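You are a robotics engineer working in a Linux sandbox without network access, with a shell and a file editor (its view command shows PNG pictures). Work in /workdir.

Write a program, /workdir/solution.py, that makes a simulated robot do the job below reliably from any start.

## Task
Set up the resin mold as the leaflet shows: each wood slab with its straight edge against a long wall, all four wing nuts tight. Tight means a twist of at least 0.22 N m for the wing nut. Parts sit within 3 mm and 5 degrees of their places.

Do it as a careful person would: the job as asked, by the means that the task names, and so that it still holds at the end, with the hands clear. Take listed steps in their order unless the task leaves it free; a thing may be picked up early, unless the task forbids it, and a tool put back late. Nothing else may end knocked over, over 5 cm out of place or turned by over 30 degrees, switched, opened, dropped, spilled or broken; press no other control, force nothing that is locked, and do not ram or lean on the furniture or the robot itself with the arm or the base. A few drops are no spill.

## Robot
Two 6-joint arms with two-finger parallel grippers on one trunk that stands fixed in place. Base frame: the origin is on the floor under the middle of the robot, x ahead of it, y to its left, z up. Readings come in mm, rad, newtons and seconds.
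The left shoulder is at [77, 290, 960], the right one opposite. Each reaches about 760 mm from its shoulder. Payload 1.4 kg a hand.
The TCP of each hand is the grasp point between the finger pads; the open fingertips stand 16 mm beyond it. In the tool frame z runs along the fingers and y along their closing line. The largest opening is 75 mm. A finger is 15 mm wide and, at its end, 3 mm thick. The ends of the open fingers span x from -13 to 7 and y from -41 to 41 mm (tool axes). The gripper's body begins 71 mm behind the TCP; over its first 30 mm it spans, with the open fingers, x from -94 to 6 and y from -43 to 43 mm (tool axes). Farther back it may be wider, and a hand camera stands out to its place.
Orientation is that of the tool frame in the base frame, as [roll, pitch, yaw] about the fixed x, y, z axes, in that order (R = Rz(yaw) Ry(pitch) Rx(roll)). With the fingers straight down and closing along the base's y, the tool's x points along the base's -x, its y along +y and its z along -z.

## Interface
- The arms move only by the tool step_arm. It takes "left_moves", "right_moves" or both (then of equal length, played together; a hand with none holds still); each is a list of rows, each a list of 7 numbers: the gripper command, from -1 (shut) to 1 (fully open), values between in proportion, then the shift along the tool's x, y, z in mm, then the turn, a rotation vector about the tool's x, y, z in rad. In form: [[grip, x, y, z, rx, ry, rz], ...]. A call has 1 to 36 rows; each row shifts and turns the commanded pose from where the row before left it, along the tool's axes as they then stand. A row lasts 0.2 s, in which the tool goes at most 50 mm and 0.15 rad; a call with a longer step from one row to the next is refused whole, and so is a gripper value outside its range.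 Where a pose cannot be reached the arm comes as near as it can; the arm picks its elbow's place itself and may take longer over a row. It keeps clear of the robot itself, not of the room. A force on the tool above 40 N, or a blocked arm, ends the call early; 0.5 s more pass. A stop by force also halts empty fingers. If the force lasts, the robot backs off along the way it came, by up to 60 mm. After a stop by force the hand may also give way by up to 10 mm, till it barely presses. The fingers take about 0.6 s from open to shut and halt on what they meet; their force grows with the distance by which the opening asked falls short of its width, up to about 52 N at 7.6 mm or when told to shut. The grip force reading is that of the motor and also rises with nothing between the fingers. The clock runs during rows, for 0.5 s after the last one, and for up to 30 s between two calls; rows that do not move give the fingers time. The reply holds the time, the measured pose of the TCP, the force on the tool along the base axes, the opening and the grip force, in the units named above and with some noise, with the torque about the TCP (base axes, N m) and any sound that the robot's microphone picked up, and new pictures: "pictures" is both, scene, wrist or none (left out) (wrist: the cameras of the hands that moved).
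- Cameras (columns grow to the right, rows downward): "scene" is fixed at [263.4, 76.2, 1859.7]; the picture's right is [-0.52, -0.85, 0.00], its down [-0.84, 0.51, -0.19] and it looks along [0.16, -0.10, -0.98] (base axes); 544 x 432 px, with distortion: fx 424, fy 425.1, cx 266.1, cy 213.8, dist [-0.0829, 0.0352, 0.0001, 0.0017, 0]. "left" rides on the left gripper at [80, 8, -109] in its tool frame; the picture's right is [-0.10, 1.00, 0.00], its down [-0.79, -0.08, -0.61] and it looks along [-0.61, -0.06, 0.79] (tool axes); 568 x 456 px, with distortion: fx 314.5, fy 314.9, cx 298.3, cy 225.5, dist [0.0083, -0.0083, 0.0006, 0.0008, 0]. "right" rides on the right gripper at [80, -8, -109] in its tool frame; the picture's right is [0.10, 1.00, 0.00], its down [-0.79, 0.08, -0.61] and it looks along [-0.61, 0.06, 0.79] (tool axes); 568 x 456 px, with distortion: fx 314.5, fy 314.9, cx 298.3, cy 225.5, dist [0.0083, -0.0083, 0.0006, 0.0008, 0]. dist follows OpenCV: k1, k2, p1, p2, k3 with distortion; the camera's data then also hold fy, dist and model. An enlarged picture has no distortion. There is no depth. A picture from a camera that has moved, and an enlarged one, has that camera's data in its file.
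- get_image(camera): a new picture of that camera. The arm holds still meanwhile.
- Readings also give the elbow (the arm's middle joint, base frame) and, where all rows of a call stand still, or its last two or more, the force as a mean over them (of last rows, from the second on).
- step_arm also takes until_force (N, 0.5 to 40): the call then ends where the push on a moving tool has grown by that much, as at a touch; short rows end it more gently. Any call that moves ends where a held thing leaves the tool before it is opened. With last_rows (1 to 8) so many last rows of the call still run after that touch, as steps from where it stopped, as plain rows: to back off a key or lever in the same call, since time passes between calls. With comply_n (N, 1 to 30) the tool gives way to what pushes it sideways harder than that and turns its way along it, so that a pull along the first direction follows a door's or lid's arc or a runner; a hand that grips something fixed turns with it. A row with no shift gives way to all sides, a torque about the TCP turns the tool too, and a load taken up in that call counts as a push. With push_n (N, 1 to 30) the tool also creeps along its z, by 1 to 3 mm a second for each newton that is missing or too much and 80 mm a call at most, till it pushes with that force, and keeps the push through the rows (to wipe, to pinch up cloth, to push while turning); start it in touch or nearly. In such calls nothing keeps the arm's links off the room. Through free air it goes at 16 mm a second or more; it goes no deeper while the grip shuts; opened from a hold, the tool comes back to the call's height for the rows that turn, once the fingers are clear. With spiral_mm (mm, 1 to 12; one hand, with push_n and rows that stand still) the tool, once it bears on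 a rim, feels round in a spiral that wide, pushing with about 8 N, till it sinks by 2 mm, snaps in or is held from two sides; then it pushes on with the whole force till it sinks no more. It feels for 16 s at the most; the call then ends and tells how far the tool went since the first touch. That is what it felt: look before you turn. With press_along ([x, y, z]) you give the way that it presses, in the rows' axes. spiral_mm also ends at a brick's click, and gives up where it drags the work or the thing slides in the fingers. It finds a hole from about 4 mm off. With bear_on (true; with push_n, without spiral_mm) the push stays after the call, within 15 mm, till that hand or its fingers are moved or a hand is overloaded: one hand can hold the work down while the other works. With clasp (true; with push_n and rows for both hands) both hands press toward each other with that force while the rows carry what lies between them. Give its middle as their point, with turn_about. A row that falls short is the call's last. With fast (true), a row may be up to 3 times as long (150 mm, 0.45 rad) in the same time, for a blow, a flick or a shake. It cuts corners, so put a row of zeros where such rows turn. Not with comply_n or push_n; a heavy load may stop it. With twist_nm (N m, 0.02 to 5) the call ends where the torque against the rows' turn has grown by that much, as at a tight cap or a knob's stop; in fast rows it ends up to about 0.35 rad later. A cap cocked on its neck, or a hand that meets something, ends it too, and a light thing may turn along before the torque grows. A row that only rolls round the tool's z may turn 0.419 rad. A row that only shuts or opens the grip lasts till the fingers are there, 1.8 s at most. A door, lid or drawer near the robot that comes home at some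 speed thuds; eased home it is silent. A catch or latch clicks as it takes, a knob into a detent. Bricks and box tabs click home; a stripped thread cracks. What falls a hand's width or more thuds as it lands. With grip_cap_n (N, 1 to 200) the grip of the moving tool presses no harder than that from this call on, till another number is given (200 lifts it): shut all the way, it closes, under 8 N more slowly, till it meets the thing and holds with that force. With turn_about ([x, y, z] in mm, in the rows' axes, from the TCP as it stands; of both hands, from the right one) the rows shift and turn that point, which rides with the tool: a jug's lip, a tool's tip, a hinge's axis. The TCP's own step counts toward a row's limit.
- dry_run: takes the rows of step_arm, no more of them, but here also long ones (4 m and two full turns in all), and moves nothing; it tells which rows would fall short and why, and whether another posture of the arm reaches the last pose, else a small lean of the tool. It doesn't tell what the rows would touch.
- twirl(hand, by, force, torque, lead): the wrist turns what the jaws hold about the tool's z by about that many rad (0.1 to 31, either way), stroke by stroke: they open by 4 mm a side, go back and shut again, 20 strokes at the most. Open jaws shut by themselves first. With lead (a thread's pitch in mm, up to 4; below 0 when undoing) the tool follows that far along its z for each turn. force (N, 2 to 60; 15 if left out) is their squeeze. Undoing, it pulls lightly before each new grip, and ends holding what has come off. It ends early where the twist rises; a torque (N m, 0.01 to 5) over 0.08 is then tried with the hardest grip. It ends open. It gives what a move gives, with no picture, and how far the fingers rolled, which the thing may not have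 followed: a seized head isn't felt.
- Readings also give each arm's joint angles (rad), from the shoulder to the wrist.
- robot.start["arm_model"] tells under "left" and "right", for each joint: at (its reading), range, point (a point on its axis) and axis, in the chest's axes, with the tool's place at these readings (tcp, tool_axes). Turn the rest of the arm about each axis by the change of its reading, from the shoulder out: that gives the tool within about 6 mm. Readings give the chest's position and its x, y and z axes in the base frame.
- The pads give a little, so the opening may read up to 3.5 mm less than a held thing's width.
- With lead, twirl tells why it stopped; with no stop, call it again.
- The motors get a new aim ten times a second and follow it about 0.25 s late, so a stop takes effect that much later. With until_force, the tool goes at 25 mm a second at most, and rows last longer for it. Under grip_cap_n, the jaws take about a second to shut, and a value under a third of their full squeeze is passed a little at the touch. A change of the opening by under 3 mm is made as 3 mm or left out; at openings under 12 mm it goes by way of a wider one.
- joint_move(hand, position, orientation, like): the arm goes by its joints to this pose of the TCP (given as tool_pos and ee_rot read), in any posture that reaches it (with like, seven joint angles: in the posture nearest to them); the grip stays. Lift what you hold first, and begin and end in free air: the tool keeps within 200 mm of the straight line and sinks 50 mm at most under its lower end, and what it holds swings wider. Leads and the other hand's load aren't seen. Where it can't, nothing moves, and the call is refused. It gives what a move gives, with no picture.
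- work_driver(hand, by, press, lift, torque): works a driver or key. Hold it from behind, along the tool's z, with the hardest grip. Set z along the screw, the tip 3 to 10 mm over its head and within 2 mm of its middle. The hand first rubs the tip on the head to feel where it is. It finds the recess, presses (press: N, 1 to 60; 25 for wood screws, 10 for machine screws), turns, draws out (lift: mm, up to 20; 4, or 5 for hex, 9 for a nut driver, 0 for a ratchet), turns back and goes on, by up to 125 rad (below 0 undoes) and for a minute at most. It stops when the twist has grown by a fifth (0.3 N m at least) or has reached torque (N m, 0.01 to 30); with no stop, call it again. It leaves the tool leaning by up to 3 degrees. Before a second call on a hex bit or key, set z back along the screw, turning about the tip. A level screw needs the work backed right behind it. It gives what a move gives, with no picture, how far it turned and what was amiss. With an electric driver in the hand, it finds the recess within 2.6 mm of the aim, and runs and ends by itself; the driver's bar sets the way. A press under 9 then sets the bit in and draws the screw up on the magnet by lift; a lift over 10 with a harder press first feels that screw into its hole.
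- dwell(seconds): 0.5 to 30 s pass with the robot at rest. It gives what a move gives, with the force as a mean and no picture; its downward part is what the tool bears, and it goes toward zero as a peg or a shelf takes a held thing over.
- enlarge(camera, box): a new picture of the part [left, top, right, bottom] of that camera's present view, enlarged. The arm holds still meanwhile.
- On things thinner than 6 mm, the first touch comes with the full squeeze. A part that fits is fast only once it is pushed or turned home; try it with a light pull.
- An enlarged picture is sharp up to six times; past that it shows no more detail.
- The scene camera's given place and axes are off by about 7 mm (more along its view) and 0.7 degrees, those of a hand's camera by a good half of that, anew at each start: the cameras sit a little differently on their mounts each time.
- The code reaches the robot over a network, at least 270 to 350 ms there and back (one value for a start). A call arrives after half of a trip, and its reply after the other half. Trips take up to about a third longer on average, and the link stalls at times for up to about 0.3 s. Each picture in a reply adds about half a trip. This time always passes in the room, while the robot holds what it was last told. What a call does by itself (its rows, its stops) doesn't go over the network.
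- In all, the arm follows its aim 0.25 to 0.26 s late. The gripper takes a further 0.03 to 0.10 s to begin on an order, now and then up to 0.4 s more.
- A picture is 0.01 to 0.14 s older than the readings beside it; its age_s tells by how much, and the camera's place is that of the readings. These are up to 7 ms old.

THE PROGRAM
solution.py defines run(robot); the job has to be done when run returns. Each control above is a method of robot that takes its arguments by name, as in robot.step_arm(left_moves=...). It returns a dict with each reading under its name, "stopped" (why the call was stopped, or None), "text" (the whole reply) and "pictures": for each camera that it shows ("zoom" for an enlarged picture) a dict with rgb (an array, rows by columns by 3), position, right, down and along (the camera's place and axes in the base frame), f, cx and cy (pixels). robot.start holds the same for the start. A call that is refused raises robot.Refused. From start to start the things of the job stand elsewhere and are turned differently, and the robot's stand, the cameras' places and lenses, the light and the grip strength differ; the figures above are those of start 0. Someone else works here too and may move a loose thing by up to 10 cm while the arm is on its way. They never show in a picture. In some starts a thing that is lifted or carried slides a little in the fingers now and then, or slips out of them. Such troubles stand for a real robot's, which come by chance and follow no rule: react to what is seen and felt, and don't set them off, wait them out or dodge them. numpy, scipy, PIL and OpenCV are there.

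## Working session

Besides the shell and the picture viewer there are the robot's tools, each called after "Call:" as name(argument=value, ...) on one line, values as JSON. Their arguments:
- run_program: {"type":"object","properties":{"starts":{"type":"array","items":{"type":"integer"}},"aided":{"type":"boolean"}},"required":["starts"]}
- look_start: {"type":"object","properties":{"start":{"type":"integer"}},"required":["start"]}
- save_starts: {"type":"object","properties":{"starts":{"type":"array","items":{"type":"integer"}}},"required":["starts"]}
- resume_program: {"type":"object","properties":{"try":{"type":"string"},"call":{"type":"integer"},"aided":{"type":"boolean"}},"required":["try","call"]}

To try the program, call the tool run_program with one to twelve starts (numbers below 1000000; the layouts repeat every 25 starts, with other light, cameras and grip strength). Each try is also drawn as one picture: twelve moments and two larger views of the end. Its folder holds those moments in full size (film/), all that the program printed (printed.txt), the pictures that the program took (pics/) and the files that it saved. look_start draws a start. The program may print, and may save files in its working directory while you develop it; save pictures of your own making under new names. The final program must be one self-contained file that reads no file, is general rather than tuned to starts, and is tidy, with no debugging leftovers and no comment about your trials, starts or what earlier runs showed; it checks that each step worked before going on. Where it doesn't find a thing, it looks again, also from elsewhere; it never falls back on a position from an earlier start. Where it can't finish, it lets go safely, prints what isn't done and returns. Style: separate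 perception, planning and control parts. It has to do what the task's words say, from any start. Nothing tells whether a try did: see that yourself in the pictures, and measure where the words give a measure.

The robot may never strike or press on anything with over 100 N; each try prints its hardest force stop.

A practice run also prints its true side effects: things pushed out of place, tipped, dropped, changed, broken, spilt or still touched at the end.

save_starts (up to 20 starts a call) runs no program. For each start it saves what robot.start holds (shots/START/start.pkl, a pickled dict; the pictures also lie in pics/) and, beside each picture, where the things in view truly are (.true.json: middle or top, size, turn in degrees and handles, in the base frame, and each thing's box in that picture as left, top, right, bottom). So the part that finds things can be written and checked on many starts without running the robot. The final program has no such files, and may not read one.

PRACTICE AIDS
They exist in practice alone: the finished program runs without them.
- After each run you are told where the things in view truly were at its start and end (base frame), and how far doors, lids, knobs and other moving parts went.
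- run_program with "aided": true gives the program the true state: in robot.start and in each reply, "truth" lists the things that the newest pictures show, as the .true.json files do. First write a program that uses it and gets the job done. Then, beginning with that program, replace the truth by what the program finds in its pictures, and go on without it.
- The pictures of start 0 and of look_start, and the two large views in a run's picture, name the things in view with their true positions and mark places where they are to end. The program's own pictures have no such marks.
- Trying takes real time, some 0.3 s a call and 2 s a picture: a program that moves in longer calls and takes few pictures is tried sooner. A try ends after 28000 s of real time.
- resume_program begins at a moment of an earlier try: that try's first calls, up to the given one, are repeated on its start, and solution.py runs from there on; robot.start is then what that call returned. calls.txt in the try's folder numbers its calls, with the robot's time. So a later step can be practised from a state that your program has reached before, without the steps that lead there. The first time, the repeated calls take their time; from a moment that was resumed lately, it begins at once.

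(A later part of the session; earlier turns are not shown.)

```bash
cd /workdir && cat src/c_belief.py src/d_vision.py
```

```text
# ======================================================================================
# Perception: what is believed about the poses, and how surely
# ======================================================================================
class Node:
    """A pose relative to a parent's. Its state moves by twists in the parent's axes."""

    def __init__(self, parent, local):
        self.parent, self.state, self.slot = parent, local, None

    @property
    def pose(self):
        return self.state if self.parent is None else self.parent.pose @ self.state

    def step(self, change):
        self.state = nudged(self.state, change)

    def twists(self):
        """How the node moves, as a twist about the origin, for each entry of its state."""
        axes = np.eye(3) if self.parent is None else self.parent.pose[:3, :3]
        return np.block([[axes, skew(self.pose[:3, 3]) @ axes], [np.zeros((3, 3)), axes]])


class Body(Node):
    """A part, with how much of it the last fit saw and how much of that agreed."""

    def __init__(self, shape, parent, local):
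        super().__init__(parent, local)
        self.shape, self.seen, self.support = shape, 0.0, 0.0


class Hand(Node):
    """Where a tool truly is, given the readings: the arm's foot, joints and links are all a little off."""
    FOOT, ZERO, FLEX, PLAY = (slice(6 * i, 6 * i + 6) for i in range(4))
    USUAL = np.r_[0, 0, 0, 0, -0.014, 0, np.zeros(6), 0, 0.0012, 0.002, 0.012, 0.005, 0, np.zeros(6)]
    PLAY_SPREAD = np.array([2.2, 1.0, 1.2, 1.6, 1.6, 1.5]) / 1000
    SPREAD = np.r_[2, 2, 2, 0.003, 0.006, 0.001, 0.012, 0.015, 0.012, 0.035, 0.035, 0.045,
                   0, 0.001, 0.002, 0.01, 0.015, 0, PLAY_SPREAD]

    def __init__(self, foot):
        super().__init__(None, self.USUAL)
        self.foot, self.joints, self.torques = foot, np.zeros(6), np.zeros(6)

    def read(self, joints):
        self.joints, self.torques = joints, weight_torques(joints)

    def errors(self, torques):
        return self.state[self.ZERO] + self.state[self.FLEX] * torques + self.state[self.PLAY]

    @property
    def true_foot(self):
        return nudged(self.foot, self.state[self.FOOT])

    @property
    def pose(self):
        return self.true_foot @ arm_chain(self.joints + self.errors(self.torques))[2]

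    def joints_for(self, tool):
        """The joint readings at which the tool is truly at this pose, and the arm's stretch."""
        joints, stretch = arm_joints(inv(self.true_foot) @ tool)
        return joints - self.errors(weight_torques(joints)), stretch

    def pose_at(self, joints):
        return self.true_foot @ arm_chain(joints + self.errors(weight_torques(joints)))[2]

    def step(self, change):
        self.state = self.state + change

    def twists(self):
        foot = self.true_foot
        points, axes, _ = arm_chain(self.joints + self.errors(self.torques))
        axes = axes @ foot[:3, :3].T
        joints = np.c_[np.cross(apply(foot, points), axes), axes].T
        return np.hstack([Node(None, foot).twists(), joints, joints * self.torques, joints])


class Belief:
    """The joint uncertainty of all nodes: a Kalman filter whose mean the nodes hold."""

    def __init__(self):
        self.nodes, self.covariance = [], np.zeros((0, 0))

    def add(self, node, sigma):
        size = len(self.covariance)
        node.slot = slice(size, size + len(sigma))
        self.covariance = np.pad(self.covariance, (0, len(sigma)))
        self.nodes.append(node)
        self.loosen(node, sigma)
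        return node

    def loosen(self, node, sigma):
        self.covariance[node.slot, node.slot] += np.diag(np.square(sigma))

    def forget(self, node, sigma, part=slice(None)):
        """Makes a node's state, or a part of it, this uncertain and unrelated to the rest."""
        entries = np.arange(len(self.covariance))[node.slot][part]
        self.covariance[entries], self.covariance[:, entries] = 0, 0
        self.covariance[entries, entries] = np.square(sigma)

    def twists(self, node):
        out = np.zeros((6, len(self.covariance)))
        while node is not None:
            if node.slot is not None:
                out[:, node.slot] = node.twists()
            node = node.parent
        return out

    def relative(self, node, other):
        """How the node moves against the other, as a twist about its own origin, for each entry."""
        twists = self.twists(node) - self.twists(other)
        twists[:3] -= skew(node.pose[:3, 3]) @ twists[3:]
        return twists

    def step(self, change):
        for node in self.nodes:
            node.step(change[node.slot])

    def save(self):
        return [node.state for node in self.nodes], self.covariance.copy()

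    def restore(self, saved):
        states, covariance = saved
        self.nodes, self.covariance = self.nodes[:len(states)], covariance.copy()
        for node, state in zip(self.nodes, states):
            node.state = state


# ======================================================================================
# Perception: pictures, and fitting the models to their edges
# ======================================================================================
def picture_pose(picture):
    axes = np.array([picture["right"], picture["down"], picture["along"]], float).T
    return pose(Rotation.from_matrix(axes).as_matrix(), picture["position"])


class View:
    """One picture with its lens's data."""

    def __init__(self, picture):
        self.rgb = np.ascontiguousarray(picture["rgb"], np.float32)
        self.size = np.array(self.rgb.shape[1::-1])
        self.focal = np.array([picture["f"], picture.get("fy", picture["f"])], float)
        self.centre = np.array([picture["cx"], picture["cy"]], float) - 0.5
        self.dist = np.asarray(picture.get("dist", np.zeros(5)), float)

    def project(self, points):
        """Pixels of points that are given in the camera's axes."""
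        xy = np.clip(points[..., :2] / np.maximum(points[..., 2:], 1.0), -1.6, 1.6)
        x, y = xy[..., 0], xy[..., 1]
        k1, k2, p1, p2, k3 = self.dist
        r2 = x * x + y * y
        radial = 1 + r2 * (k1 + r2 * (k2 + r2 * k3))
        bent = np.stack([x * radial + 2 * p1 * x * y + p2 * (r2 + 2 * x * x),
                         y * radial + p1 * (r2 + 2 * y * y) + 2 * p2 * x * y], axis=-1)
        return bent * self.focal + self.centre

    def shows(self, pixels, border=3):
        return ((pixels > border) & (pixels < self.size - 1 - border)).all(axis=-1)

    def sample(self, pixels):
        grid = pixels.reshape(len(pixels), -1, 2).astype(np.float32)
        out = cv2.remap(self.rgb, grid[..., 0], grid[..., 1], cv2.INTER_CUBIC, borderMode=cv2.BORDER_REPLICATE)
        return out.reshape(pixels.shape[:-1] + (3,)).clip(0, 255)


def tint(rgb):
    """Redness, blueness and brightness on logarithmic scales."""
    log = np.log(rgb + 12.0)
    return np.stack([log[..., 0] - log[..., 1], log[..., 2] - log[..., 1], log[..., 1]], axis=-1)


def hidden(eye, points, blockers):
    """Which points lie behind one of the blockers: (pose, solids, margin)."""
    out = np.zeros(len(points), bool)
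    for frame, solids, margin in blockers:
        back = inv(frame)
        local_eye, local = apply(back, eye), apply(back, points)
        for solid in solids:
            out |= solid.hides(local_eye, local, margin)
    return out


def face_tint(view, lens, body, blockers):
    """The usual tint of what shows of a body's top face, or None."""
    frame, shape = body.pose, body.shape
    if shape.face is None:
        return np.zeros(3)
    world = apply(frame, shape.face)
    pixels = view.project(apply(inv(lens), world))
    shown = view.shows(pixels)
    shown[shown] = ~hidden(lens[:3, 3], world[shown], blockers + [(frame, shape.extras, 0.7)])
    return np.median(tint(view.sample(pixels[shown])), axis=0) if shown.sum() >= 3 else None


def find_edges(view, lens, body, blockers, reach):
    """Looks across each visible edge of a body, up to reach pixels to either side.

    Returns the edge points, their normals in the picture, for each the positions along
    the normal and the merits of the best few edges found there, and the points' weights.
    """
    frame = body.pose
    to_camera = inv(lens) @ frame
    points, tangents, normals, kinds = body.shape.edges(inv(to_camera)[:3, 3])
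    local = apply(to_camera, points)
    pixels = view.project(local)
    keep = view.shows(pixels) & (local[:, 2] > 30)
    if keep.sum() >= 6:
        keep[keep] = ~hidden(lens[:3, 3], apply(frame, points[keep]), blockers)
    face = face_tint(view, lens, body, blockers) if keep.sum() >= 6 else None
    if face is None:
        return None
    points, tangents, normals, kinds, pixels = (a[keep] for a in (points, tangents, normals, kinds, pixels))
    along = view.project(apply(to_camera, points + 0.5 * tangents)) - pixels
    outward = view.project(apply(to_camera, points + 0.5 * normals)) - pixels
    weight = np.minimum(norm(along, axis=1), 1.5)
    along /= np.maximum(norm(along, axis=1, keepdims=True), 1e-9)
    across = along[:, ::-1] * [1, -1]
    across *= np.where((across * outward).sum(axis=1) < 0, -1, 1)[:, None]

    offsets = np.arange(-reach - 4, reach + 4.1, 0.5)
    line = pixels[:, None] + offsets[:, None] * across[:, None]
    profile = sum(view.sample(line + k * along[:, None]) for k in (-1, 0, 1)) / 3
    strength = 2 * norm(ndimage.gaussian_filter1d(profile, 1.5, axis=1, order=1), axis=2)
    tints = tint(ndimage.uniform_filter1d(profile, 3, axis=1))
    inside, outside = np.roll(tints, 5, axis=1), np.roll(tints, -5, axis=1)
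    scale = np.where(kinds[:, None, None] == HUE_EDGE, [0.25, 0.25, 1.2],
                     [0.09, 0.09, 0.55 if body.shape.colour == "metal" else 0.3])
    like_inside, like_outside = (1 / (1 + (((t - face) / scale) ** 2).sum(axis=2)) for t in (inside, outside))
    darker_inside = np.clip((outside - inside)[..., 2] / 0.3, 0, 1)
    bounding = like_inside * (1.15 - like_outside)
    fitting = np.choose(kinds[:, None], [bounding, bounding, darker_inside, 0.4])
    merit = fitting * strength ** 2 / (strength ** 2 + 49)
    before, after = np.roll(strength, 1, axis=1), np.roll(strength, -1, axis=1)
    merit *= (strength > before) & (strength >= after) & (strength > 3) & (np.abs(offsets) <= reach)
    exact = offsets + 0.25 * (before - after) / np.minimum(before - 2 * strength + after, -1e-6)
    best = np.argsort(-merit, axis=1)[:, :3]
    found = np.take_along_axis(exact, best, axis=1) + (pixels * across).sum(axis=1, keepdims=True)
    return points, across, found, np.take_along_axis(merit, best, axis=1), weight


def fit(belief, views, camera, bodies, screens=list, reaches=(10, 5, 2.5), start=None):
    """Updates the belief till the bodies' edges and those in the views agree.

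    All views are from the camera as it stands. screens() lists what else hides things.
    start is a change of the belief's state to begin from.
    """
    size = len(belief.covariance)
    moved = np.zeros(size) if start is None else start.copy()
    belief.step(moved)
    coarsest = min(view.focal[0] for view in views)
    for reach in reaches:
        matches, lens = [], camera.pose
        blockers = [(body.pose, body.shape.solids, 1.0) for body in bodies]
        for (index, body), view in itertools.product(enumerate(bodies), views):
            others = [] if body.shape.face is None else screens() + blockers[:index] + blockers[index + 1:]
            zoom = view.focal[0] / coarsest
            edges = find_edges(view, lens, body, others, np.ceil(reach * zoom))
            if edges is not None:
                matches.append((body, view, zoom, edges))
        for width in np.geomspace(0.6, 0.2, 4) * reach:
            information, gradient = np.zeros((size, size)), np.zeros(size)
            tally = {body: np.zeros(2) for body in bodies}
            lens, camera_twists = camera.pose, belief.twists(camera)
            for body, view, zoom, (points, across, found, merit, weight) in matches:
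                world = apply(body.pose, points)
                local = apply(inv(lens), world)
                errors = (view.project(local) * across).sum(axis=1, keepdims=True) - found
                trust = merit / (1 + (errors / (width * zoom)) ** 2) ** 2
                pick = trust.argmax(axis=1)[:, None]
                error, trust, merit = (np.take_along_axis(a, pick, axis=1)[:, 0] for a in (errors, trust, merit))
                tally[body] += [weight.sum(), weight @ ((np.abs(error) < 0.6 + 0.5 * zoom) & (merit > 0.04))]
                pull = across * view.focal / local[:, 2:]
                pull = np.c_[pull, -(pull * local[:, :2]).sum(axis=1) / local[:, 2]] @ lens[:3, :3].T
                slopes = np.c_[pull, np.cross(world, pull)]
                weights = weight * trust / (zoom * (0.9 + 0.3 * width) ** 2)
                twists = belief.twists(body) - camera_twists
                information += twists.T @ (slopes.T @ (slopes * weights[:, None])) @ twists
                gradient += twists.T @ (slopes.T @ (weights * error))
            system = np.eye(size) + belief.covariance @ information
            change = np.linalg.solve(system, belief.covariance @ (information @ moved - gradient)) - moved
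            belief.step(change)
            moved += change
    covariance = np.linalg.solve(system, belief.covariance)
    belief.covariance = (covariance + covariance.T) / 2
    for body, (seen, agreeing) in tally.items():
        body.seen, body.support = seen, agreeing / max(seen, 1)
    return matches


# ======================================================================================
# Perception: colours, and searching for things by them
# ======================================================================================
# Tints relative to the table's: usual value and tolerance.
COLOURS = {"table": ((0, 0, -0.1), (0.06, 0.06, 0.6)),
           "blue": ((-0.54, 0.37, -0.2), (0.2, 0.13, 0.3)),
           "white": ((-0.16, -0.05, 0.35), (0.08, 0.07, 0.25)),
           "metal": ((-0.15, -0.04, 0.1), (0.06, 0.06, 0.55)),
           "paper": ((-0.15, -0.08, 0.0), (0.07, 0.08, 0.4)),
           "maple": ((0.0, -0.36, 0.17), (0.1, 0.12, 0.35)),
           "walnut": ((0.1, -0.2, -0.6), (0.08, 0.08, 0.35))}


def table_tint(view):
    """The tint of the pink table top: the commonest colour that is neither grey nor wood."""
    tints = tint(cv2.blur(view.rgb, (5, 5))[::4, ::4]).reshape(-1, 3)
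    pink = tints[(tints[:, 0] > 0.07) & (tints[:, 1] > -0.08) & (tints.sum(axis=1) > 4.3)
                 & (tints[:, 0] + tints[:, 1] > 0.12) & (tints[:, 0] > tints[:, 1])]
    if len(pink) < 100:
        return None
    middle = np.median(pink, axis=0)
    near = pink[norm((pink - middle)[:, :2], axis=1) < 0.06]
    return np.r_[np.median(near[:, :2], axis=0), np.percentile(near[:, 2], 65)] if len(near) else middle


def likeness(tints, colour, table):
    """How well each tint is the colour's, from 0 to 1."""
    usual, tolerance = COLOURS[colour]
    off = (((tints - table - usual) / tolerance) ** 2).sum(axis=-1)
    return (1 / (1 + (off / 2) ** 2)).astype(np.float32)


def clear_pixels(view, lens, blockers):
    """1 where none of the blockers covers the picture, else 0."""
    mask = np.ones(view.rgb.shape[:2], np.float32)
    for frame, solids, _ in blockers:
        for solid in solids:
            corners = apply(inv(lens) @ frame, solid.corners)
            corners[:, 2] = np.maximum(corners[:, 2], 10)
            pixels = corners[:, :2] / corners[:, 2:] * view.focal + view.centre
            cv2.fillConvexPoly(mask, cv2.convexHull(pixels.round().astype(np.int32)), 0)
    return cv2.erode(mask, np.ones((5, 5), np.uint8))


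def sweep(belief, view, camera, bodies, table, blockers=()):
    """The change of the belief that moves the bodies, as one, to where their colours agree best."""
    lens, pivot = camera.pose, bodies[0].pose[:3, 3]
    clear, tints = clear_pixels(view, lens, blockers), tint(cv2.GaussianBlur(view.rgb, (0, 0), 0.8))
    maps = {body.shape.colour: (likeness(tints, body.shape.colour, table) - 0.4) * clear for body in bodies}
    probes = []
    for body in bodies:
        shape = body.shape
        every = max(1, len(shape.rim) // 70)
        rim, outward = shape.rim[::every], shape.outward[::every]
        depth = min(6.0, shape.width / 4)
        points = np.vstack([rim - depth * outward, rim + depth * outward])
        probes.append((shape.colour, apply(body.pose, points) - pivot, np.repeat([every, -0.7 * every], len(rim))))
    relative = belief.relative(bodies[0], camera)
    covariance = relative @ belief.covariance @ relative.T + np.diag(spread(0.05, 0.01) ** 2)
    root, random = np.linalg.cholesky(covariance), np.random.default_rng(0)
    samples = 1.3 * random.normal(size=(2000, 6))
    for blur in (6, 4, 3, 2, 1.5, 1):
        twists = samples @ root.T
        turns, scores = Rotation.from_rotvec(twists[:, 3:]).as_matrix(), np.zeros(len(twists))
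        for colour, points, weights in probes:
            moved = points @ turns.transpose(0, 2, 1) + pivot + twists[:, None, :3]
            pixels = view.project(apply(inv(lens), moved)).astype(np.float32)
            soft = cv2.GaussianBlur(maps[colour], (0, 0), blur)
            scores += cv2.remap(soft, pixels[..., 0], pixels[..., 1], cv2.INTER_LINEAR) @ weights
        scores -= 0.004 * np.abs(scores).max() * (samples ** 2).sum(axis=1)
        best = samples[np.argsort(-scores)[:25]]
        mix = random.integers(len(best), size=(3, 800))
        samples = np.vstack([best, best[mix[0] // 2] + 0.5 * (best[mix[1]] - best[mix[2]])])
    return belief.covariance @ relative.T @ np.linalg.solve(covariance, root @ best[0])


class TopView:
    """What some views from one place show of a level plane, seen from straight above."""

    def __init__(self, views, lens, blockers, z, bounds, step):
        self.step, self.origin = step, np.asarray(bounds[0], float)
        xs, ys = (np.arange(low, high, step) for low, high in zip(*bounds))
        local = apply(inv(lens), np.dstack([*np.meshgrid(xs, ys), np.full((len(ys), len(xs)), z)])).astype(np.float32)
        rgb, self.known = np.zeros(local.shape, np.float32), np.zeros(local.shape[:2], bool)
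        for view in sorted(views, key=lambda view: view.focal[0]):
            pixels = view.project(local).astype(np.float32)
            clear = cv2.remap(clear_pixels(view, lens, blockers), pixels, None, cv2.INTER_NEAREST) > 0
            shown = clear & view.shows(pixels, 0) & (local[..., 2] > 30)
            rgb[shown] = cv2.remap(cv2.GaussianBlur(view.rgb, (0, 0), 0.7), pixels, None, cv2.INTER_LINEAR)[shown]
            self.known |= shown
        self.tints = tint(rgb)

    def likeness(self, colour, table):
        return likeness(self.tints, colour, table) * self.known

    def cells(self, points):
        return ((np.asarray(points)[..., :2] - self.origin) / self.step).round().astype(np.int32)

    def erase(self, body):
        outline = apply(body.pose, at_height(body.shape.footprint, 0))
        mask = cv2.fillConvexPoly(np.zeros(self.known.shape, np.uint8), cv2.convexHull(self.cells(outline)), 1)
        self.known &= cv2.dilate(mask, np.ones((3, 3), np.uint8)) == 0

    def places(self, scores, yaws, least, size, count):
        """The places (x, y, yaw) with the best scores, none within a rectangle of this size round another."""
        scores, out = scores.copy(), []
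        while len(out) < count and scores.max() > least:
            row, column = np.unravel_index(scores.argmax(), scores.shape)
            out.append((*(self.origin + self.step * np.array([column, row])), yaws[row, column]))
            taken = apply(flat(*out[-1][:2], 0, out[-1][2]), at_height(rectangle(*size), 0))
            cv2.fillConvexPoly(scores, self.cells(taken), -1)
        return out


def table_outline(top, table):
    """The corners of the table's top, from its colour."""
    mask = cv2.morphologyEx((top.likeness("table", table) > 0.5).astype(np.uint8), cv2.MORPH_OPEN, np.ones((5, 5)))
    count, labels, stats, _ = cv2.connectedComponentsWithStats(mask)
    large = 1 + np.flatnonzero(stats[1:, cv2.CC_STAT_AREA] > 0.1 * stats[1:, cv2.CC_STAT_AREA].max())
    cells = cv2.findNonZero(np.isin(labels, large).astype(np.uint8))
    return top.origin + top.step * cv2.convexHull(cells)[:, 0]


def propose_long(top, shape, table, count):
    """Places (x, y, yaw) where a face of the shape's colour and size stands out."""
    colour, around = top.likeness(shape.colour, table), top.likeness("table", table)
    reach = int(np.hypot(shape.length, shape.width) / 2 / top.step) + 8
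    best, best_yaw = np.zeros_like(colour), np.zeros_like(colour)
    for yaw in rad(np.arange(0, 180, 3)):
        masks = []
        for grown in (-3, 3, 17):
            corners = rectangle(shape.length + grown, np.ptp(shape.outline[:, 1]) + grown) @ rot_z(yaw)[:2, :2].T
            masks.append(cv2.fillConvexPoly(np.zeros((2 * reach + 1,) * 2, np.float32),
                                            (16 * (corners / top.step + reach)).astype(np.int32), 1, shift=4))
        face, ring = masks[0] / masks[0].sum(), (masks[2] - masks[1]) / (masks[2] - masks[1]).sum()
        score = cv2.filter2D(colour, -1, face - 0.8 * ring, borderType=cv2.BORDER_CONSTANT)
        score *= 0.3 + 0.7 * cv2.filter2D(around, -1, ring)
        best_yaw[score > best] = yaw
        best = np.maximum(best, score)
    return top.places(best, best_yaw, 0.1, (1.5 * shape.length, 2 * shape.width), count)


def propose_nuts(top, table, count):
    """Places (x, y, 0) where a dark spot lies in a light, grey ring."""
    radius = top.step * np.hypot(*np.mgrid[-30:31, -30:31])

    def mean(image, inner, outer):
        kernel = ((radius >= inner) & (radius <= outer)).astype(np.float32)
        return cv2.filter2D(image.astype(np.float32), -1, kernel / kernel.sum())

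    light = top.tints[..., 2]
    contrast = np.clip(mean(light, 5, 8) - mean(light, 0, 2.5), 0, 1)
    grey = mean(top.likeness("metal", table), 5, 8)
    score = contrast * grey * (mean(top.known, 0, 9) > 0.9) * mean(top.likeness("table", table), 14, 28)
    return top.places(score, 0 * score, 0.02, (26, 26), count)


def edge_score(view, lens, body, blockers, slack=1.0):
    """How much edge lies within slack pixels of where the body's edges should be, and how much could."""
    edges = find_edges(view, lens, body, blockers, np.ceil(slack + 0.5))
    if edges is None:
        return np.zeros(2)
    points, across, found, merit, weight = edges
    errors = (view.project(apply(inv(lens) @ body.pose, points)) * across).sum(axis=1, keepdims=True) - found
    return np.array([weight @ (merit / (1 + (errors / slack) ** 4)).max(axis=1), weight.sum()])
```

```bash
cd /workdir && cat src/e_world.py
```

```text
# ======================================================================================
# Perception: the map of the table and the parts
# ======================================================================================
TABLE_HEIGHT, TABLE_SPREAD = 740.0, 25.0  # a work table's usual height, till the cameras tell
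LEAST_QUALITY = 0.72
WORK_AREA = np.array([[150.0, -750.0], [900.0, 850.0]])


def on_plane(shift, turn_deg):
    """The spread of a thing that lies on a level face."""
    return spread([shift, shift, 0.05], [0.03, 0.03, turn_deg])


class Sight:
    """Pictures from one place of a camera, with what hides things in them."""

    def __init__(self, camera, views, screens):
        self.camera, self.views, self.screens = camera, views, screens
        self.table = table_tint(views[0])


class World:
    """Where the table and the parts are believed to be."""

    def __init__(self):
        self.belief = Belief()
        self.table = self.belief.add(Node(None, flat(0, 0, TABLE_HEIGHT)), spread([0, 0, TABLE_SPREAD], 0))
        self.bodies = [self.belief.add(Body(shape, None, np.eye(4)), np.zeros(6))
                       for shape, count in KIT.items() for _ in range(count)]
        self.base = self.bodies[0]
        self.outline, self.leaflet = None, None

    @property
    def level(self):
        return self.table.pose[2, 3]

    def known(self, shape=None):
        return [body for body in self.bodies if body.parent is not None and shape in (None, body.shape)]

    def lost(self, shape=None):
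        return [body for body in self.bodies if body.parent is None and shape in (None, body.shape)]

    def loose(self, shape=None):
        return [body for body in self.known(shape) if body.parent is self.table and body is not self.base]

    def mounted(self, shape=None):
        return [body for body in self.known(shape) if body.parent is self.base]

    def resting(self):
        return [body for body in self.known() if not isinstance(body.parent, Hand)]

    def attach(self, body, parent, local, sigma):
        body.parent, body.state = parent, local
        self.belief.forget(body, sigma)

    def lay(self, body, frame, shift=3.0, turn_deg=2.0):
        self.attach(body, self.table, flat(frame[0, 3], frame[1, 3], 0, yaw_of(frame)), on_plane(shift, turn_deg))

    def lose(self, body):
        self.attach(body, None, np.eye(4), np.zeros(6))

    def blockers(self, sight, but):
        return sight.screens() + [(body.pose, body.shape.solids, 1.0) for body in self.known() if body is not but]

    def in_sight(self, sight):
        lens, view, out = inv(sight.camera.pose), sight.views[0], []
        for body in self.known():
            local = apply(lens @ body.pose, body.shape.rim[::8])
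            if (view.shows(view.project(local)) & (local[:, 2] > 30)).any():
                out.append(body)
        return out

    def refine(self, sight, reaches=(8, 4, 2.5), start=None, extra=()):
        """Fits everything in sight to the pictures."""
        for body in self.bodies:
            body.seen, body.support = 0.0, 0.0
        return fit(self.belief, sight.views, sight.camera, self.in_sight(sight) + list(extra), sight.screens,
                   reaches, start)

    def group(self, body):
        """The body and what is mounted on it."""
        return [body] + [other for other in self.known() if other.parent is body]

    def agreement(self, bodies=None):
        """How much edge of the bodies the last fit saw, and the share of it that agreed."""
        bodies = bodies or self.bodies
        seen = sum(body.seen for body in bodies)
        return seen, sum(body.seen * body.support for body in bodies) / max(seen, 1)

    def confirms(self, body, least=0.6):
        return self.agreement(self.group(body))[1] > least

    def update(self, sight, doubts=None, wide=False):
        """Fits all in sight. Where that goes badly it searches by colour: first for a shift of the
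        whole view, then for each doubted body within its spread."""
        before, outcomes, doubts = self.belief.save(), [], doubts or {}
        large = [body for body in self.in_sight(sight) if body.shape is not NUT]
        still = [body for body in large if body.parent is not sight.camera.parent]
        searches = [(None, []), (None, still)][::-1 if wide else 1]
        searches += [(body, [other for other in self.group(body) if other in large]) for body in doubts]
        for doubted, group in searches:
            if outcomes and (not group or sight.table is None):
                continue
            self.belief.restore(before)
            if doubted is not None:
                self.belief.loosen(doubted, doubts[doubted])
            start = None
            if group and sight.table is not None:
                start = sweep(self.belief, sight.views[0], sight.camera, group, sight.table, sight.screens())
            self.refine(sight, start=start)
            seen, share = self.agreement()
            tallies = [(body.seen, body.support) for body in self.bodies]
            outcomes.append((seen * (share - 0.5) - 5 * len(outcomes), self.belief.save(), tallies))
            if share > 0.75 and all(self.confirms(body, 0.7) for body in doubts):
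                break
        _, best, tallies = max(outcomes, key=lambda outcome: outcome[0])
        self.belief.restore(best)
        for body, tally in zip(self.bodies, tallies):
            body.seen, body.support = tally

    def drop_missing(self):
        """Gives up the loose parts that should have shown well in the last fit, and did not."""
        missing = [body for body in self.loose() if body.seen > 0.12 * len(body.shape.rim) + 25 and body.support < 0.3]
        for body in missing:
            self.lose(body)
        return missing

    def sharpest(self, sight, body):
        """The most enlarged of the views that show the body's middle."""
        local = apply(inv(sight.camera.pose), body.pose[:3, 3] + UP * body.shape.height)
        return max(sight.views, key=lambda view: view.focal[0] * view.shows(view.project(local), 10))

    def align_wings(self, sight, nut):
        """Turns a nut about its axis to where its wings show best."""
        local, lens, blockers, view = nut.state, sight.camera.pose, self.blockers(sight, nut), self.sharpest(sight, nut)
        turns, scores = rad(np.arange(0, 180, 6)), []
        for turn in turns:
            nut.state = local @ flat(0, 0, 0, turn)
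            scores.append(edge_score(view, lens, nut, blockers, 1.5) @ [1, -0.1])
        nut.state = local @ flat(0, 0, 0, turns[np.argmax(scores)])

    def try_place(self, sight, body, place):
        """Fits a lost body from a proposed place; returns how well it agrees, and where."""
        before, nut = self.belief.save(), body.shape is NUT
        self.attach(body, self.table, place, on_plane(8, 15 if nut else 4))
        blockers = self.blockers(sight, body)
        views = [self.sharpest(sight, body)] if nut else sight.views[1:] or sight.views
        for reaches in ((8, 4), (4, 2.5)):
            fit(self.belief, views, sight.camera, [body], lambda: blockers, reaches)
            if nut and reaches[0] == 8:
                self.align_wings(sight, body)
                self.belief.loosen(body, on_plane(2, 10))
        quality, place = body.support * min(1, body.seen / (25 if nut else 120)), body.state
        self.belief.restore(before)
        self.lose(body)
        return quality, place

    def discover(self, sight, shapes=KIT):
        """Searches the pictures for the parts that are lost."""
        for shape in shapes:
            if not self.lost(shape) or sight.table is None:
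                continue
            top = TopView(sight.views, sight.camera.pose, sight.screens() + self.furniture(), self.level + shape.height,
                          WORK_AREA, 1.0 if shape is NUT else 2.0)
            for body in self.known():
                top.erase(body)
            count = len(self.lost(shape)) + 2
            places = (propose_nuts(top, sight.table, count + 2) if shape is NUT
                      else propose_long(top, shape, sight.table, count))
            trials = [self.try_place(sight, self.lost(shape)[0], flat(x, y, 0, yaw + turn))
                      for x, y, yaw in places for turn in np.arange(0, shape.period - 0.1, np.pi)]
            for quality, place in sorted(trials, key=lambda trial: -trial[0]):
                if self.lost(shape) and quality > LEAST_QUALITY:
                    body = self.lost(shape)[0]
                    self.lay(body, place, 6, 3)
                    if self.overlaps(body):
                        self.lose(body)
            if shape is BASE and self.known(BASE):
                self.refine(sight)
                if self.base.pose[0, 1] < 0:
                    self.base.state = self.base.state @ flat(0, 0, 0, np.pi)
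                if self.leaflet is None:
                    self.find_leaflet(sight)

    def find_leaflet(self, sight):
        """The leaflet leans on its stand behind the base's first place: finds the outline of its grey sheet."""
        view, lens, half = sight.views[0], inv(sight.camera.pose), LEAFLET_WIDTH / 2
        grey = likeness(tint(cv2.blur(view.rgb, (2, 2))), "paper", sight.table)
        rim, ways = along_line([(half, 0), (half, LEAFLET_HEIGHT), (-half, LEAFLET_HEIGHT), (-half, 0), (half, 0)], 20)
        inward = ways[:, ::-1] * [-1, 1]
        bands = np.array([rim + 6 * inward, rim - 6 * inward]) @ [[0, 1, 0], [LEAFLET_SLOPE, 0, 1]]

        def contrast(frame):
            pixels = view.project(apply(lens @ frame, bands)).astype(np.float32)
            inner, outer = cv2.remap(grey, pixels, None, cv2.INTER_LINEAR)
            return (inner - 0.7 * outer).mean()

        x, y = self.base.pose[:2, 3]
        self.leaflet = max((flat(x + dx, y + dy, self.level, rad(yaw)) for dx in range(112, 190, 6)
                            for dy in range(-140, 141, 6) for yaw in range(-6, 7, 2)), key=contrast)

    def find_outline(self, sight):
        self.outline = table_outline(TopView(sight.views, sight.camera.pose, [], self.level, WORK_AREA, 2.0), sight.table)

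    def on_table(self, points):
        """How far inside the table's edges each point is."""
        outline = self.outline.astype(np.float32)
        return np.array([cv2.pointPolygonTest(outline, (float(x), float(y)), True) for x, y, *_ in points])

    def furniture(self):
        """The leaflet on its stand, as blockers."""
        if self.leaflet is None:
            return []
        ys = (-LEAFLET_WIDTH / 2 - 8, LEAFLET_WIDTH / 2 + 8)
        steps = [Solid(box((0.85 * LEAFLET_SLOPE * z - 5, LEAFLET_DEPTH), ys, (0, z + 30)))
                 for z in np.arange(0, LEAFLET_HEIGHT, 30)]
        return [(self.leaflet, steps, 0.0)]

    def overlaps(self, body):
        inner = apply(body.pose, body.shape.face * [1, 1, 0] + [0, 0, 3])
        return any((other.shape.solids[0].distance(apply(inv(other.pose), inner)) < -1).mean() > 0.1
                   for other in self.known() if other is not body)
```

```bash
cd /workdir && cat src/f_planning.py
```

```text
# ======================================================================================
# Planning
# ======================================================================================
MOST_STRETCH = 513.0


def hanging(hand, point, lean=0.0, roll=0.0):
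    """The tool pointing down at a point; at no roll its camera is toward the arm's foot, and it leans that way."""
    azimuth = np.arctan2(*(np.asarray(point) - hand.foot[:3, 3])[1::-1])
    return pose(rot_z(azimuth) @ rot_y(-lean) @ rot_z(roll) @ DOWN, point)


def strain(hand, tool):
    """How near the arm's limits the pose is: 0 is easy, infinite is beyond them."""
    joints, stretch = hand.joints_for(tool)
    room = np.minimum(joints - JOINT_LIMITS[0], JOINT_LIMITS[1] - joints).min()
    if stretch > MOST_STRETCH or room < 0.05:
        return np.inf
    return max(0, (stretch - 470) / 30) ** 2 + max(0, (0.2 - room) / 0.12) ** 2


def drawn_in(hand, tool, radius=np.inf):
    """The pose, moved toward the arm's foot till it is within the radius and within reach."""
    way = (tool[:3, 3] - hand.foot[:3, 3]) * [1, 1, 0]
    for distance in np.arange(min(radius, norm(way)), 180, -4):
        nearer = shifted(tool, way * (distance / norm(way) - 1))
        if strain(hand, nearer) < np.inf:
            return nearer
    return None


def parking_pose(hand, eye):
    """A folded pose, out to the arm's own side, that hides least of the work area from the eye."""
    spots = np.array([(x, y, TABLE_HEIGHT) for x in range(300, 700, 40) for y in range(-500, 700, 40)], float)
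    rays = (spots - eye) / norm(spots - eye, axis=1, keepdims=True)
    options = []
    for azimuth, height in itertools.product(rad(np.arange(15, 101, 17)), (930, 1010)):
        way = np.sign(hand.foot[1, 3]) * azimuth
        tool = hanging(hand, (*(hand.foot[:2, 3] + 200 * np.array([np.cos(way), np.sin(way)])), height))
        joints = apply(hand.foot, arm_chain(hand.joints_for(tool)[0])[0])
        links = along_line([*joints[1:5], tool[:3, 3]], 30)[0] - eye
        hidden_share = (norm(np.cross(links[:, None], rays), axis=2).min(axis=0) < 60).mean()
        options.append((hidden_share + 0.01 * abs(azimuth - 1) + strain(hand, tool), tool))
    return min(options, key=lambda option: option[0])[1]




class Relief:
    """How high things stand on the table, as a grid. Zones are outlines to keep free."""
    STEP = 2.0

    def __init__(self, world, but=(), zones=()):
        self.level, self.grown = world.level, {}
        layers = [(outline, self.level + 5) for outline in zones]
        solids = [(frame, solid) for frame, steps, _ in world.furniture() for solid in steps]
        for body in world.resting():
            if body not in but:
                solids += [(body.pose, solid) for solid in body.shape.extras]
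                corners = apply(body.pose, at_height(body.shape.footprint, body.shape.height))
                layers.append((corners, corners[:, 2].max()))
        for frame, solid in solids:
            corners = apply(frame, solid.corners)
            layers.append((cv2.convexHull(corners[:, :2].astype(np.float32))[:, 0], corners[:, 2].max()))
        self.heights = np.full(self.cells(WORK_AREA[1])[::-1], self.level, np.float32)
        for outline, top in sorted(layers, key=lambda layer: layer[1]):
            cv2.fillPoly(self.heights, [self.cells(outline)], float(top))

    def cells(self, points):
        return ((points[..., :2] - WORK_AREA[0]) / self.STEP).round().astype(np.int32)

    def clearance(self, points, margin):
        """How high the points are over everything within the margin to their sides."""
        if margin not in self.grown:
            size = 2 * round(margin / self.STEP) + 1
            self.grown[margin] = cv2.dilate(self.heights, cv2.getStructuringElement(cv2.MORPH_ELLIPSE, (size, size)))
        columns, rows = np.clip(self.cells(points), 0, np.array(self.heights.shape[::-1]) - 1).T
        return (points[:, 2] - self.grown[margin][rows, columns]).min()


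def hover(hand, relief, points, tool, least):
    """The lowest pose over the given one in which the points, in the tool's axes, are well clear."""
    for height in np.arange(least, 200, 10):
        above = drawn_in(hand, raised(tool, height))
        if above is not None and relief.clearance(apply(above, points), 12) > 10:
            return above
    return None


def route(hand, relief, points, goal):
    """Joint readings that lead from where the hand is to the goal, with the points clear of everything."""
    first, last = hand.joints, hand.joints_for(goal)[0]
    ends = [hand.pose, goal]
    tight = [min(10, relief.clearance(apply(end, points), 12)) for end in ends]
    ways = [[]]
    for height, radius in itertools.product((80, 100, 120, 145, 180), (np.inf, 420, 320)):
        vias = [drawn_in(hand, raised(end, max(0, relief.level + height - end[2, 3])), radius) for end in ends]
        if all(via is not None for via in vias):
            vias = [hand.joints_for(via)[0] for via in vias]
            ways += [vias[:1], vias[1:], vias]

    def shortfall(way):
        worst = 0.0
        for a, b in zip([first, *way], [*way, last]):
            for joints in np.linspace(a, b, 2 + int(np.abs((b - a) * [30, 20, 20, 15, 15, 8]).max())):
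                tool = hand.pose_at(joints)
                wanted = min(25, *(gap - 2 + 0.15 * norm(tool[:3, 3] - end[:3, 3]) for gap, end in zip(tight, ends)))
                worst = max(worst, wanted - relief.clearance(apply(tool, points), 12))
        return worst

    ways.sort(key=lambda way: np.abs(np.diff([first, *way, last], axis=0)).sum() + 0.1 * len(way))
    free = next((way for way in ways if shortfall(way) == 0), None)
    return [*(min(ways, key=shortfall) if free is None else free), last]


class Grasp:
    """A way to hold a part by its long sides, with the tool leaning about its closing line.

    Only an exact grasp will do for mounting. Short is by how much the fingertips stop before a nut's middle.
    """
    TIP_HEIGHTS = {LONG_WALL: 6.0, SHORT_WALL: 7.0, WALNUT: 3.5, MAPLE: 3.5, BAR: 6.0, NUT: 2.5}

    def __init__(self, shape, offset, turn, lean, short=0.0):
        low, high = shape.sides(offset)
        self.shape, self.width = shape, high - low
        self.opening = 52.0 if shape is NUT else min(FULL_OPENING, self.width + 16)
        rotation = rot_z(turn) @ rot_y(-lean) @ DOWN
        tips = box((-7, 6), [0], [FINGERTIP]) @ rotation.T
        pinch = rotation[:, 2] * (14 if shape is NUT else 8) + rot_z(turn)[:, 0] * short
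        self.tool = pose(rotation, (offset - pinch[0], (low + high) / 2 - pinch[1],
                                    self.TIP_HEIGHTS[shape] + short / 2 - tips[:, 2].min()))
        slope = np.subtract(shape.sides(offset + 4), shape.sides(offset - 4))[1] / 8 if shape in SLAB_PLACES else 0
        self.cost = (offset / 30) ** 2 + (lean / rad(25)) ** 2 + (slope / 0.25) ** 2 + short
        self.exact = abs(offset) <= 40 and abs(lean) < rad(36)
        if shape is NUT:
            self.cost += min(2.0, (wrap(turn, np.pi) / rad(20)) ** 2)
            self.exact = abs(wrap(turn, np.pi)) < rad(16) and lean == 0

    def strain(self, hand, frame):
        return strain(hand, frame @ self.tool)

    def fits(self, relief, frame, opening):
        return relief.clearance(apply(frame @ self.tool, hand_points(round(opening))), 2) > 1


@functools.cache
def grasps(shape):
    """The ways to hold a shape, the best first."""
    if shape is NUT:
        ways = [(0, turn, rad(lean), short) for turn in rad(np.arange(0, 360, 15))
                for lean, short in ((0, 0), (15, 0), (30, 0), (40, 0), (47, 0), (53, 0), (55, 4), (56, 8), (57, 12), (58, 16))]
    else:
        offsets = [offset for offset in range(-60, 61, 10) if abs(offset) < shape.length / 3]
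        ways = itertools.product(offsets, (0, np.pi), rad([-22, -11, 0, 10, 20, 28, 35, 43]))
    return sorted((Grasp(shape, *way) for way in ways), key=lambda grasp: grasp.cost)


def holds(arms, relief, frame, candidates, opening=None):
    """The cost of each pair of an arm and a grasp that works on a part at this pose."""
    out = {}
    for grasp in candidates:
        costs = {(arm, grasp): grasp.cost / 2 + grasp.strain(arm.hand, frame) for arm in arms}
        if min(costs.values()) < np.inf and grasp.fits(relief, frame, opening(grasp) if opening else grasp.opening):
            out.update((hold, cost) for hold, cost in costs.items() if cost < np.inf)
    return out


def free_places(world, relief, shape):
    """Places on the table, near the robot, where a part has room all round; its ends may overhang."""
    out, near, margin = [], world.outline[:, 0].min(), 30 if shape is NUT else 10
    for x, y in itertools.product(np.arange(max(near + 28, 270), 580, 22), np.arange(-540, 700, 25)):
        for yaw in np.arange(0, shape.period - 0.1, np.pi / 8):
            place = flat(x, y, world.level, yaw)
            if (relief.clearance(apply(place, np.vstack([shape.sole, shape.sole * 0.4])), margin) > -1
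                    and world.on_table(apply(place, rectangle(shape.length / 2, shape.width) @ np.eye(2, 3))).min() > 14):
                out.append(place)
    return out


def best_few(costs, count=8):
    """The cheapest holds of each arm and each way round."""
    groups = {}
    for arm, grasp in sorted(costs, key=costs.get):
        groups.setdefault((arm, grasp.tool[1, 1] > 0), []).append((arm, grasp))
    return sorted((hold for group in groups.values() for hold in group[:count]), key=costs.get)


class Transfer:
    """One carry of a part: by which arm, in which grasp and to which pose; final unless to a stop on the way."""

    def __init__(self, cost, body, hold, place, final):
        self.cost, self.body, (self.arm, self.grasp), self.place, self.final = cost, body, hold, place, final


def release_opening(grasp):
    return grasp.opening if grasp.shape is NUT else grasp.width + 6


def plan_transfer(world, arms, body, goals, zones=(), last_arms=None):
    """The next carry that brings a part toward one of the goals, or just out of the zones; None if it is out of reach."""
    shape, others = body.shape, Relief(world, [body])
    starts = holds(arms, Relief(world), body.pose, grasps(shape))
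    exact = [grasp for grasp in grasps(shape) if grasp.exact]
    ends = {}
    for goal in goals:
        for (arm, grasp), cost in holds(last_arms or arms, others, goal, exact, release_opening).items():
            cost += grasp.strain(arm.hand, raised(goal, 55)) / 2
            if cost < ends.get((arm, grasp), (np.inf,))[0]:
                ends[arm, grasp] = cost, goal
    plans = [Transfer(starts[hold] + cost, body, hold, goal, True) for hold, (cost, goal) in ends.items() if hold in starts]
    best = min(plans, key=lambda plan: plan.cost, default=None)
    if not starts or (goals and not ends) or (best and best.cost < 4):
        return best

    firsts, seconds = best_few(starts), best_few({hold: cost for hold, (cost, _) in ends.items()})
    places = free_places(world, Relief(world, [body], zones), shape)
    for place in sorted(places, key=lambda place: norm(place[:2, 3] - body.pose[:2, 3])):
        toll = 2 + norm(place[:2, 3] - body.pose[:2, 3]) / 250
        if best and toll + starts[firsts[0]] + (ends[seconds[0]][0] if goals else 0) > best.cost:
            break

        def cheapest(choices, cost_of):
            for arm, grasp in choices:
                cost = cost_of((arm, grasp)) + grasp.cost / 2 + grasp.strain(arm.hand, place)
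                if cost < np.inf and grasp.fits(others, place, grasp.opening):
                    return cost, (arm, grasp)
            return np.inf, None

        onward = cheapest(seconds, lambda hold: ends[hold][0])[0] if goals else 0
        cost, hold = cheapest(firsts, starts.get) if onward < np.inf else (np.inf, None)
        if toll + cost + onward < (best.cost if best else np.inf):
            best = Transfer(toll + cost + onward, body, hold, place, False)
    return best


def plan_rake(world, arms, body):
    """For a long part out of reach: an arm, and the poses between which its open fingers pull the part nearer."""
    relief, others, options = Relief(world), Relief(world, [body]), []
    for arm, side, offset, lean in itertools.product(arms, (-1, 1), np.linspace(-0.4, 0.4, 9), rad([15, 25, 35, 42, 48])):
        rotation = rot_z(side * np.pi / 2) @ rot_y(-lean) @ DOWN
        tip = (offset * body.shape.length, side * (body.shape.width / 2 + 7 + body.shape.height * np.tan(lean)), 4)
        start = body.pose @ pose(rotation, tip - rotation @ [6, 0, FINGERTIP])
        way = -side * body.pose[:3, 1]
        outward = (start[:3, 3] - arm.hand.foot[:3, 3]) * [1, 1, 0]
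        gain, cost = -way @ outward / norm(outward), strain(arm.hand, start) + 8 * offset ** 2 + lean
        if gain < 0.2 or cost == np.inf or relief.clearance(apply(start, hand_points(50)), 2) < 1:
            continue
        for length in (130, 100, 70, 45):
            end, frame = shifted(start, way * length), shifted(body.pose, way * (length - 25))
            if (strain(arm.hand, end) < np.inf and others.clearance(apply(end, hand_points(50)), 2) > 1
                    and world.on_table([frame[:3, 3]])[0] > 50):
                crowded = others.clearance(apply(frame, body.shape.sole), 2) < -1
                options.append((cost - gain * length / 25 + 3 * crowded, arm, start, end))
    return min(options, key=lambda option: option[0])[1:] if options else None


def plan_nudge(world, arms, slab, x):
    """An arm, and the poses between which its shut fingers push a slab toward its wall at this x of the slab."""
    relief, options = Relief(world), []
    for arm, turn, lean, room in itertools.product(arms, (0, np.pi), rad([-22, -11, 0, 10, 20, 28, 35]), (12, 9)):
        rotation = rot_z(turn) @ rot_y(-lean) @ DOWN
        tips = box((-7, 6), [0], [FINGERTIP]) @ rotation.T
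        edge = slab.shape.sides(x)[1]
        local = pose(rotation, (x - 10 * rotation[0, 2], edge + room, 4 - tips[:, 2].min()))
        start, end = slab.pose @ local, world.base.pose @ SLAB_PLACES[slab.shape] @ shifted(local, [0, 3 - room, 0])
        cost = strain(arm.hand, start) + strain(arm.hand, end) + (lean / rad(25)) ** 2 - room / 10 + 0.5 * arm.parked
        if cost < np.inf and relief.clearance(apply(start, hand_points(0)), 2) > 1:
            options.append((cost, arm, start, end))
    return min(options, key=lambda option: option[0])[1:] if options else None


def plan_strokes(hand, stud):
    """The strain of half turns round a stud, and the tool's yaw against the stud's axes in their middle."""
    def worst(yaw):
        return max(strain(hand, stud @ flat(0, 0, z, yaw + turn) @ pose(DOWN))
                   for z in (18, 42) for turn in np.linspace(-np.pi / 2, np.pi / 2 + 0.2, 5))

    ahead = yaw_of(inv(stud) @ hanging(hand, stud[:3, 3]) @ pose(DOWN))
    return min((worst(ahead + rad(roll)) + abs(roll + 5) / 200, ahead + rad(roll)) for roll in (-15, -5, 5))


def swept_zone(start, goal):
    """The outline of the table that the base covers on its way."""
    corners = at_height(rectangle(BASE.length + 12, BASE.width + 12), 0)
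    return cv2.convexHull(np.vstack([apply(start, corners), apply(goal, corners)])[:, :2].astype(np.float32))[:, 0]


def in_zone(world, zone):
    """The loose parts that reach into an outline."""
    return [body for body in world.loose()
            if any(cv2.pointPolygonTest(zone, (float(x), float(y)), False) > 0 for x, y, _ in apply(body.pose, body.shape.sole))]


def near_berth(world):
    """Where the base is within the arms' reach: as near as the table's edge allows."""
    x, y = world.base.pose[:2, 3]
    near = next(x for x in np.arange(400, 700, 2.0) if world.on_table([(x - BASE.width / 2, y + dy) for dy in (-140, 140)]).min() > 3)
    return flat(min(x, near), y, world.level, -np.pi / 2)


def screwing_berth(world, arms):
    """The nearest place for the base, along the table's edge, at which an arm can turn round every stud."""
    near, options = near_berth(world), []
    for y in np.arange(-320, 321, 20):
        berth = flat(near[0, 3], y, world.level, -np.pi / 2)
        worst = max(min(plan_strokes(arm.hand, berth @ place)[0] for arm in arms) for place in NUT_PLACES)
        if worst < np.inf and world.on_table(apply(berth, at_height(BASE.outline, 0))).min() > 0:
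            crowd = len(in_zone(world, swept_zone(world.base.pose, berth)))
            options.append((worst + abs(y - near[1, 3]) / 150 + 5 * crowd, berth))
    return min(options, key=lambda option: option[0])[1] if options else near


def plan_tow(world, arms, goal):
    """The arm, the mounted part and the grasp on it by which the base is best slid to the goal."""
    relief, options = Relief(world), []
    for handle in world.mounted(BAR) or world.mounted(LONG_WALL):
        for (arm, grasp), cost in holds(arms, relief, handle.pose, grasps(handle.shape)).items():
            lever = abs((handle.state @ grasp.tool)[0, 3]) / 100
            options.append((cost + grasp.cost + grasp.strain(arm.hand, goal @ handle.state) + lever, arm, handle, grasp))
    best = min(options, key=lambda option: option[0], default=(np.inf,))
    return best[1:] if best[0] < np.inf else None
```

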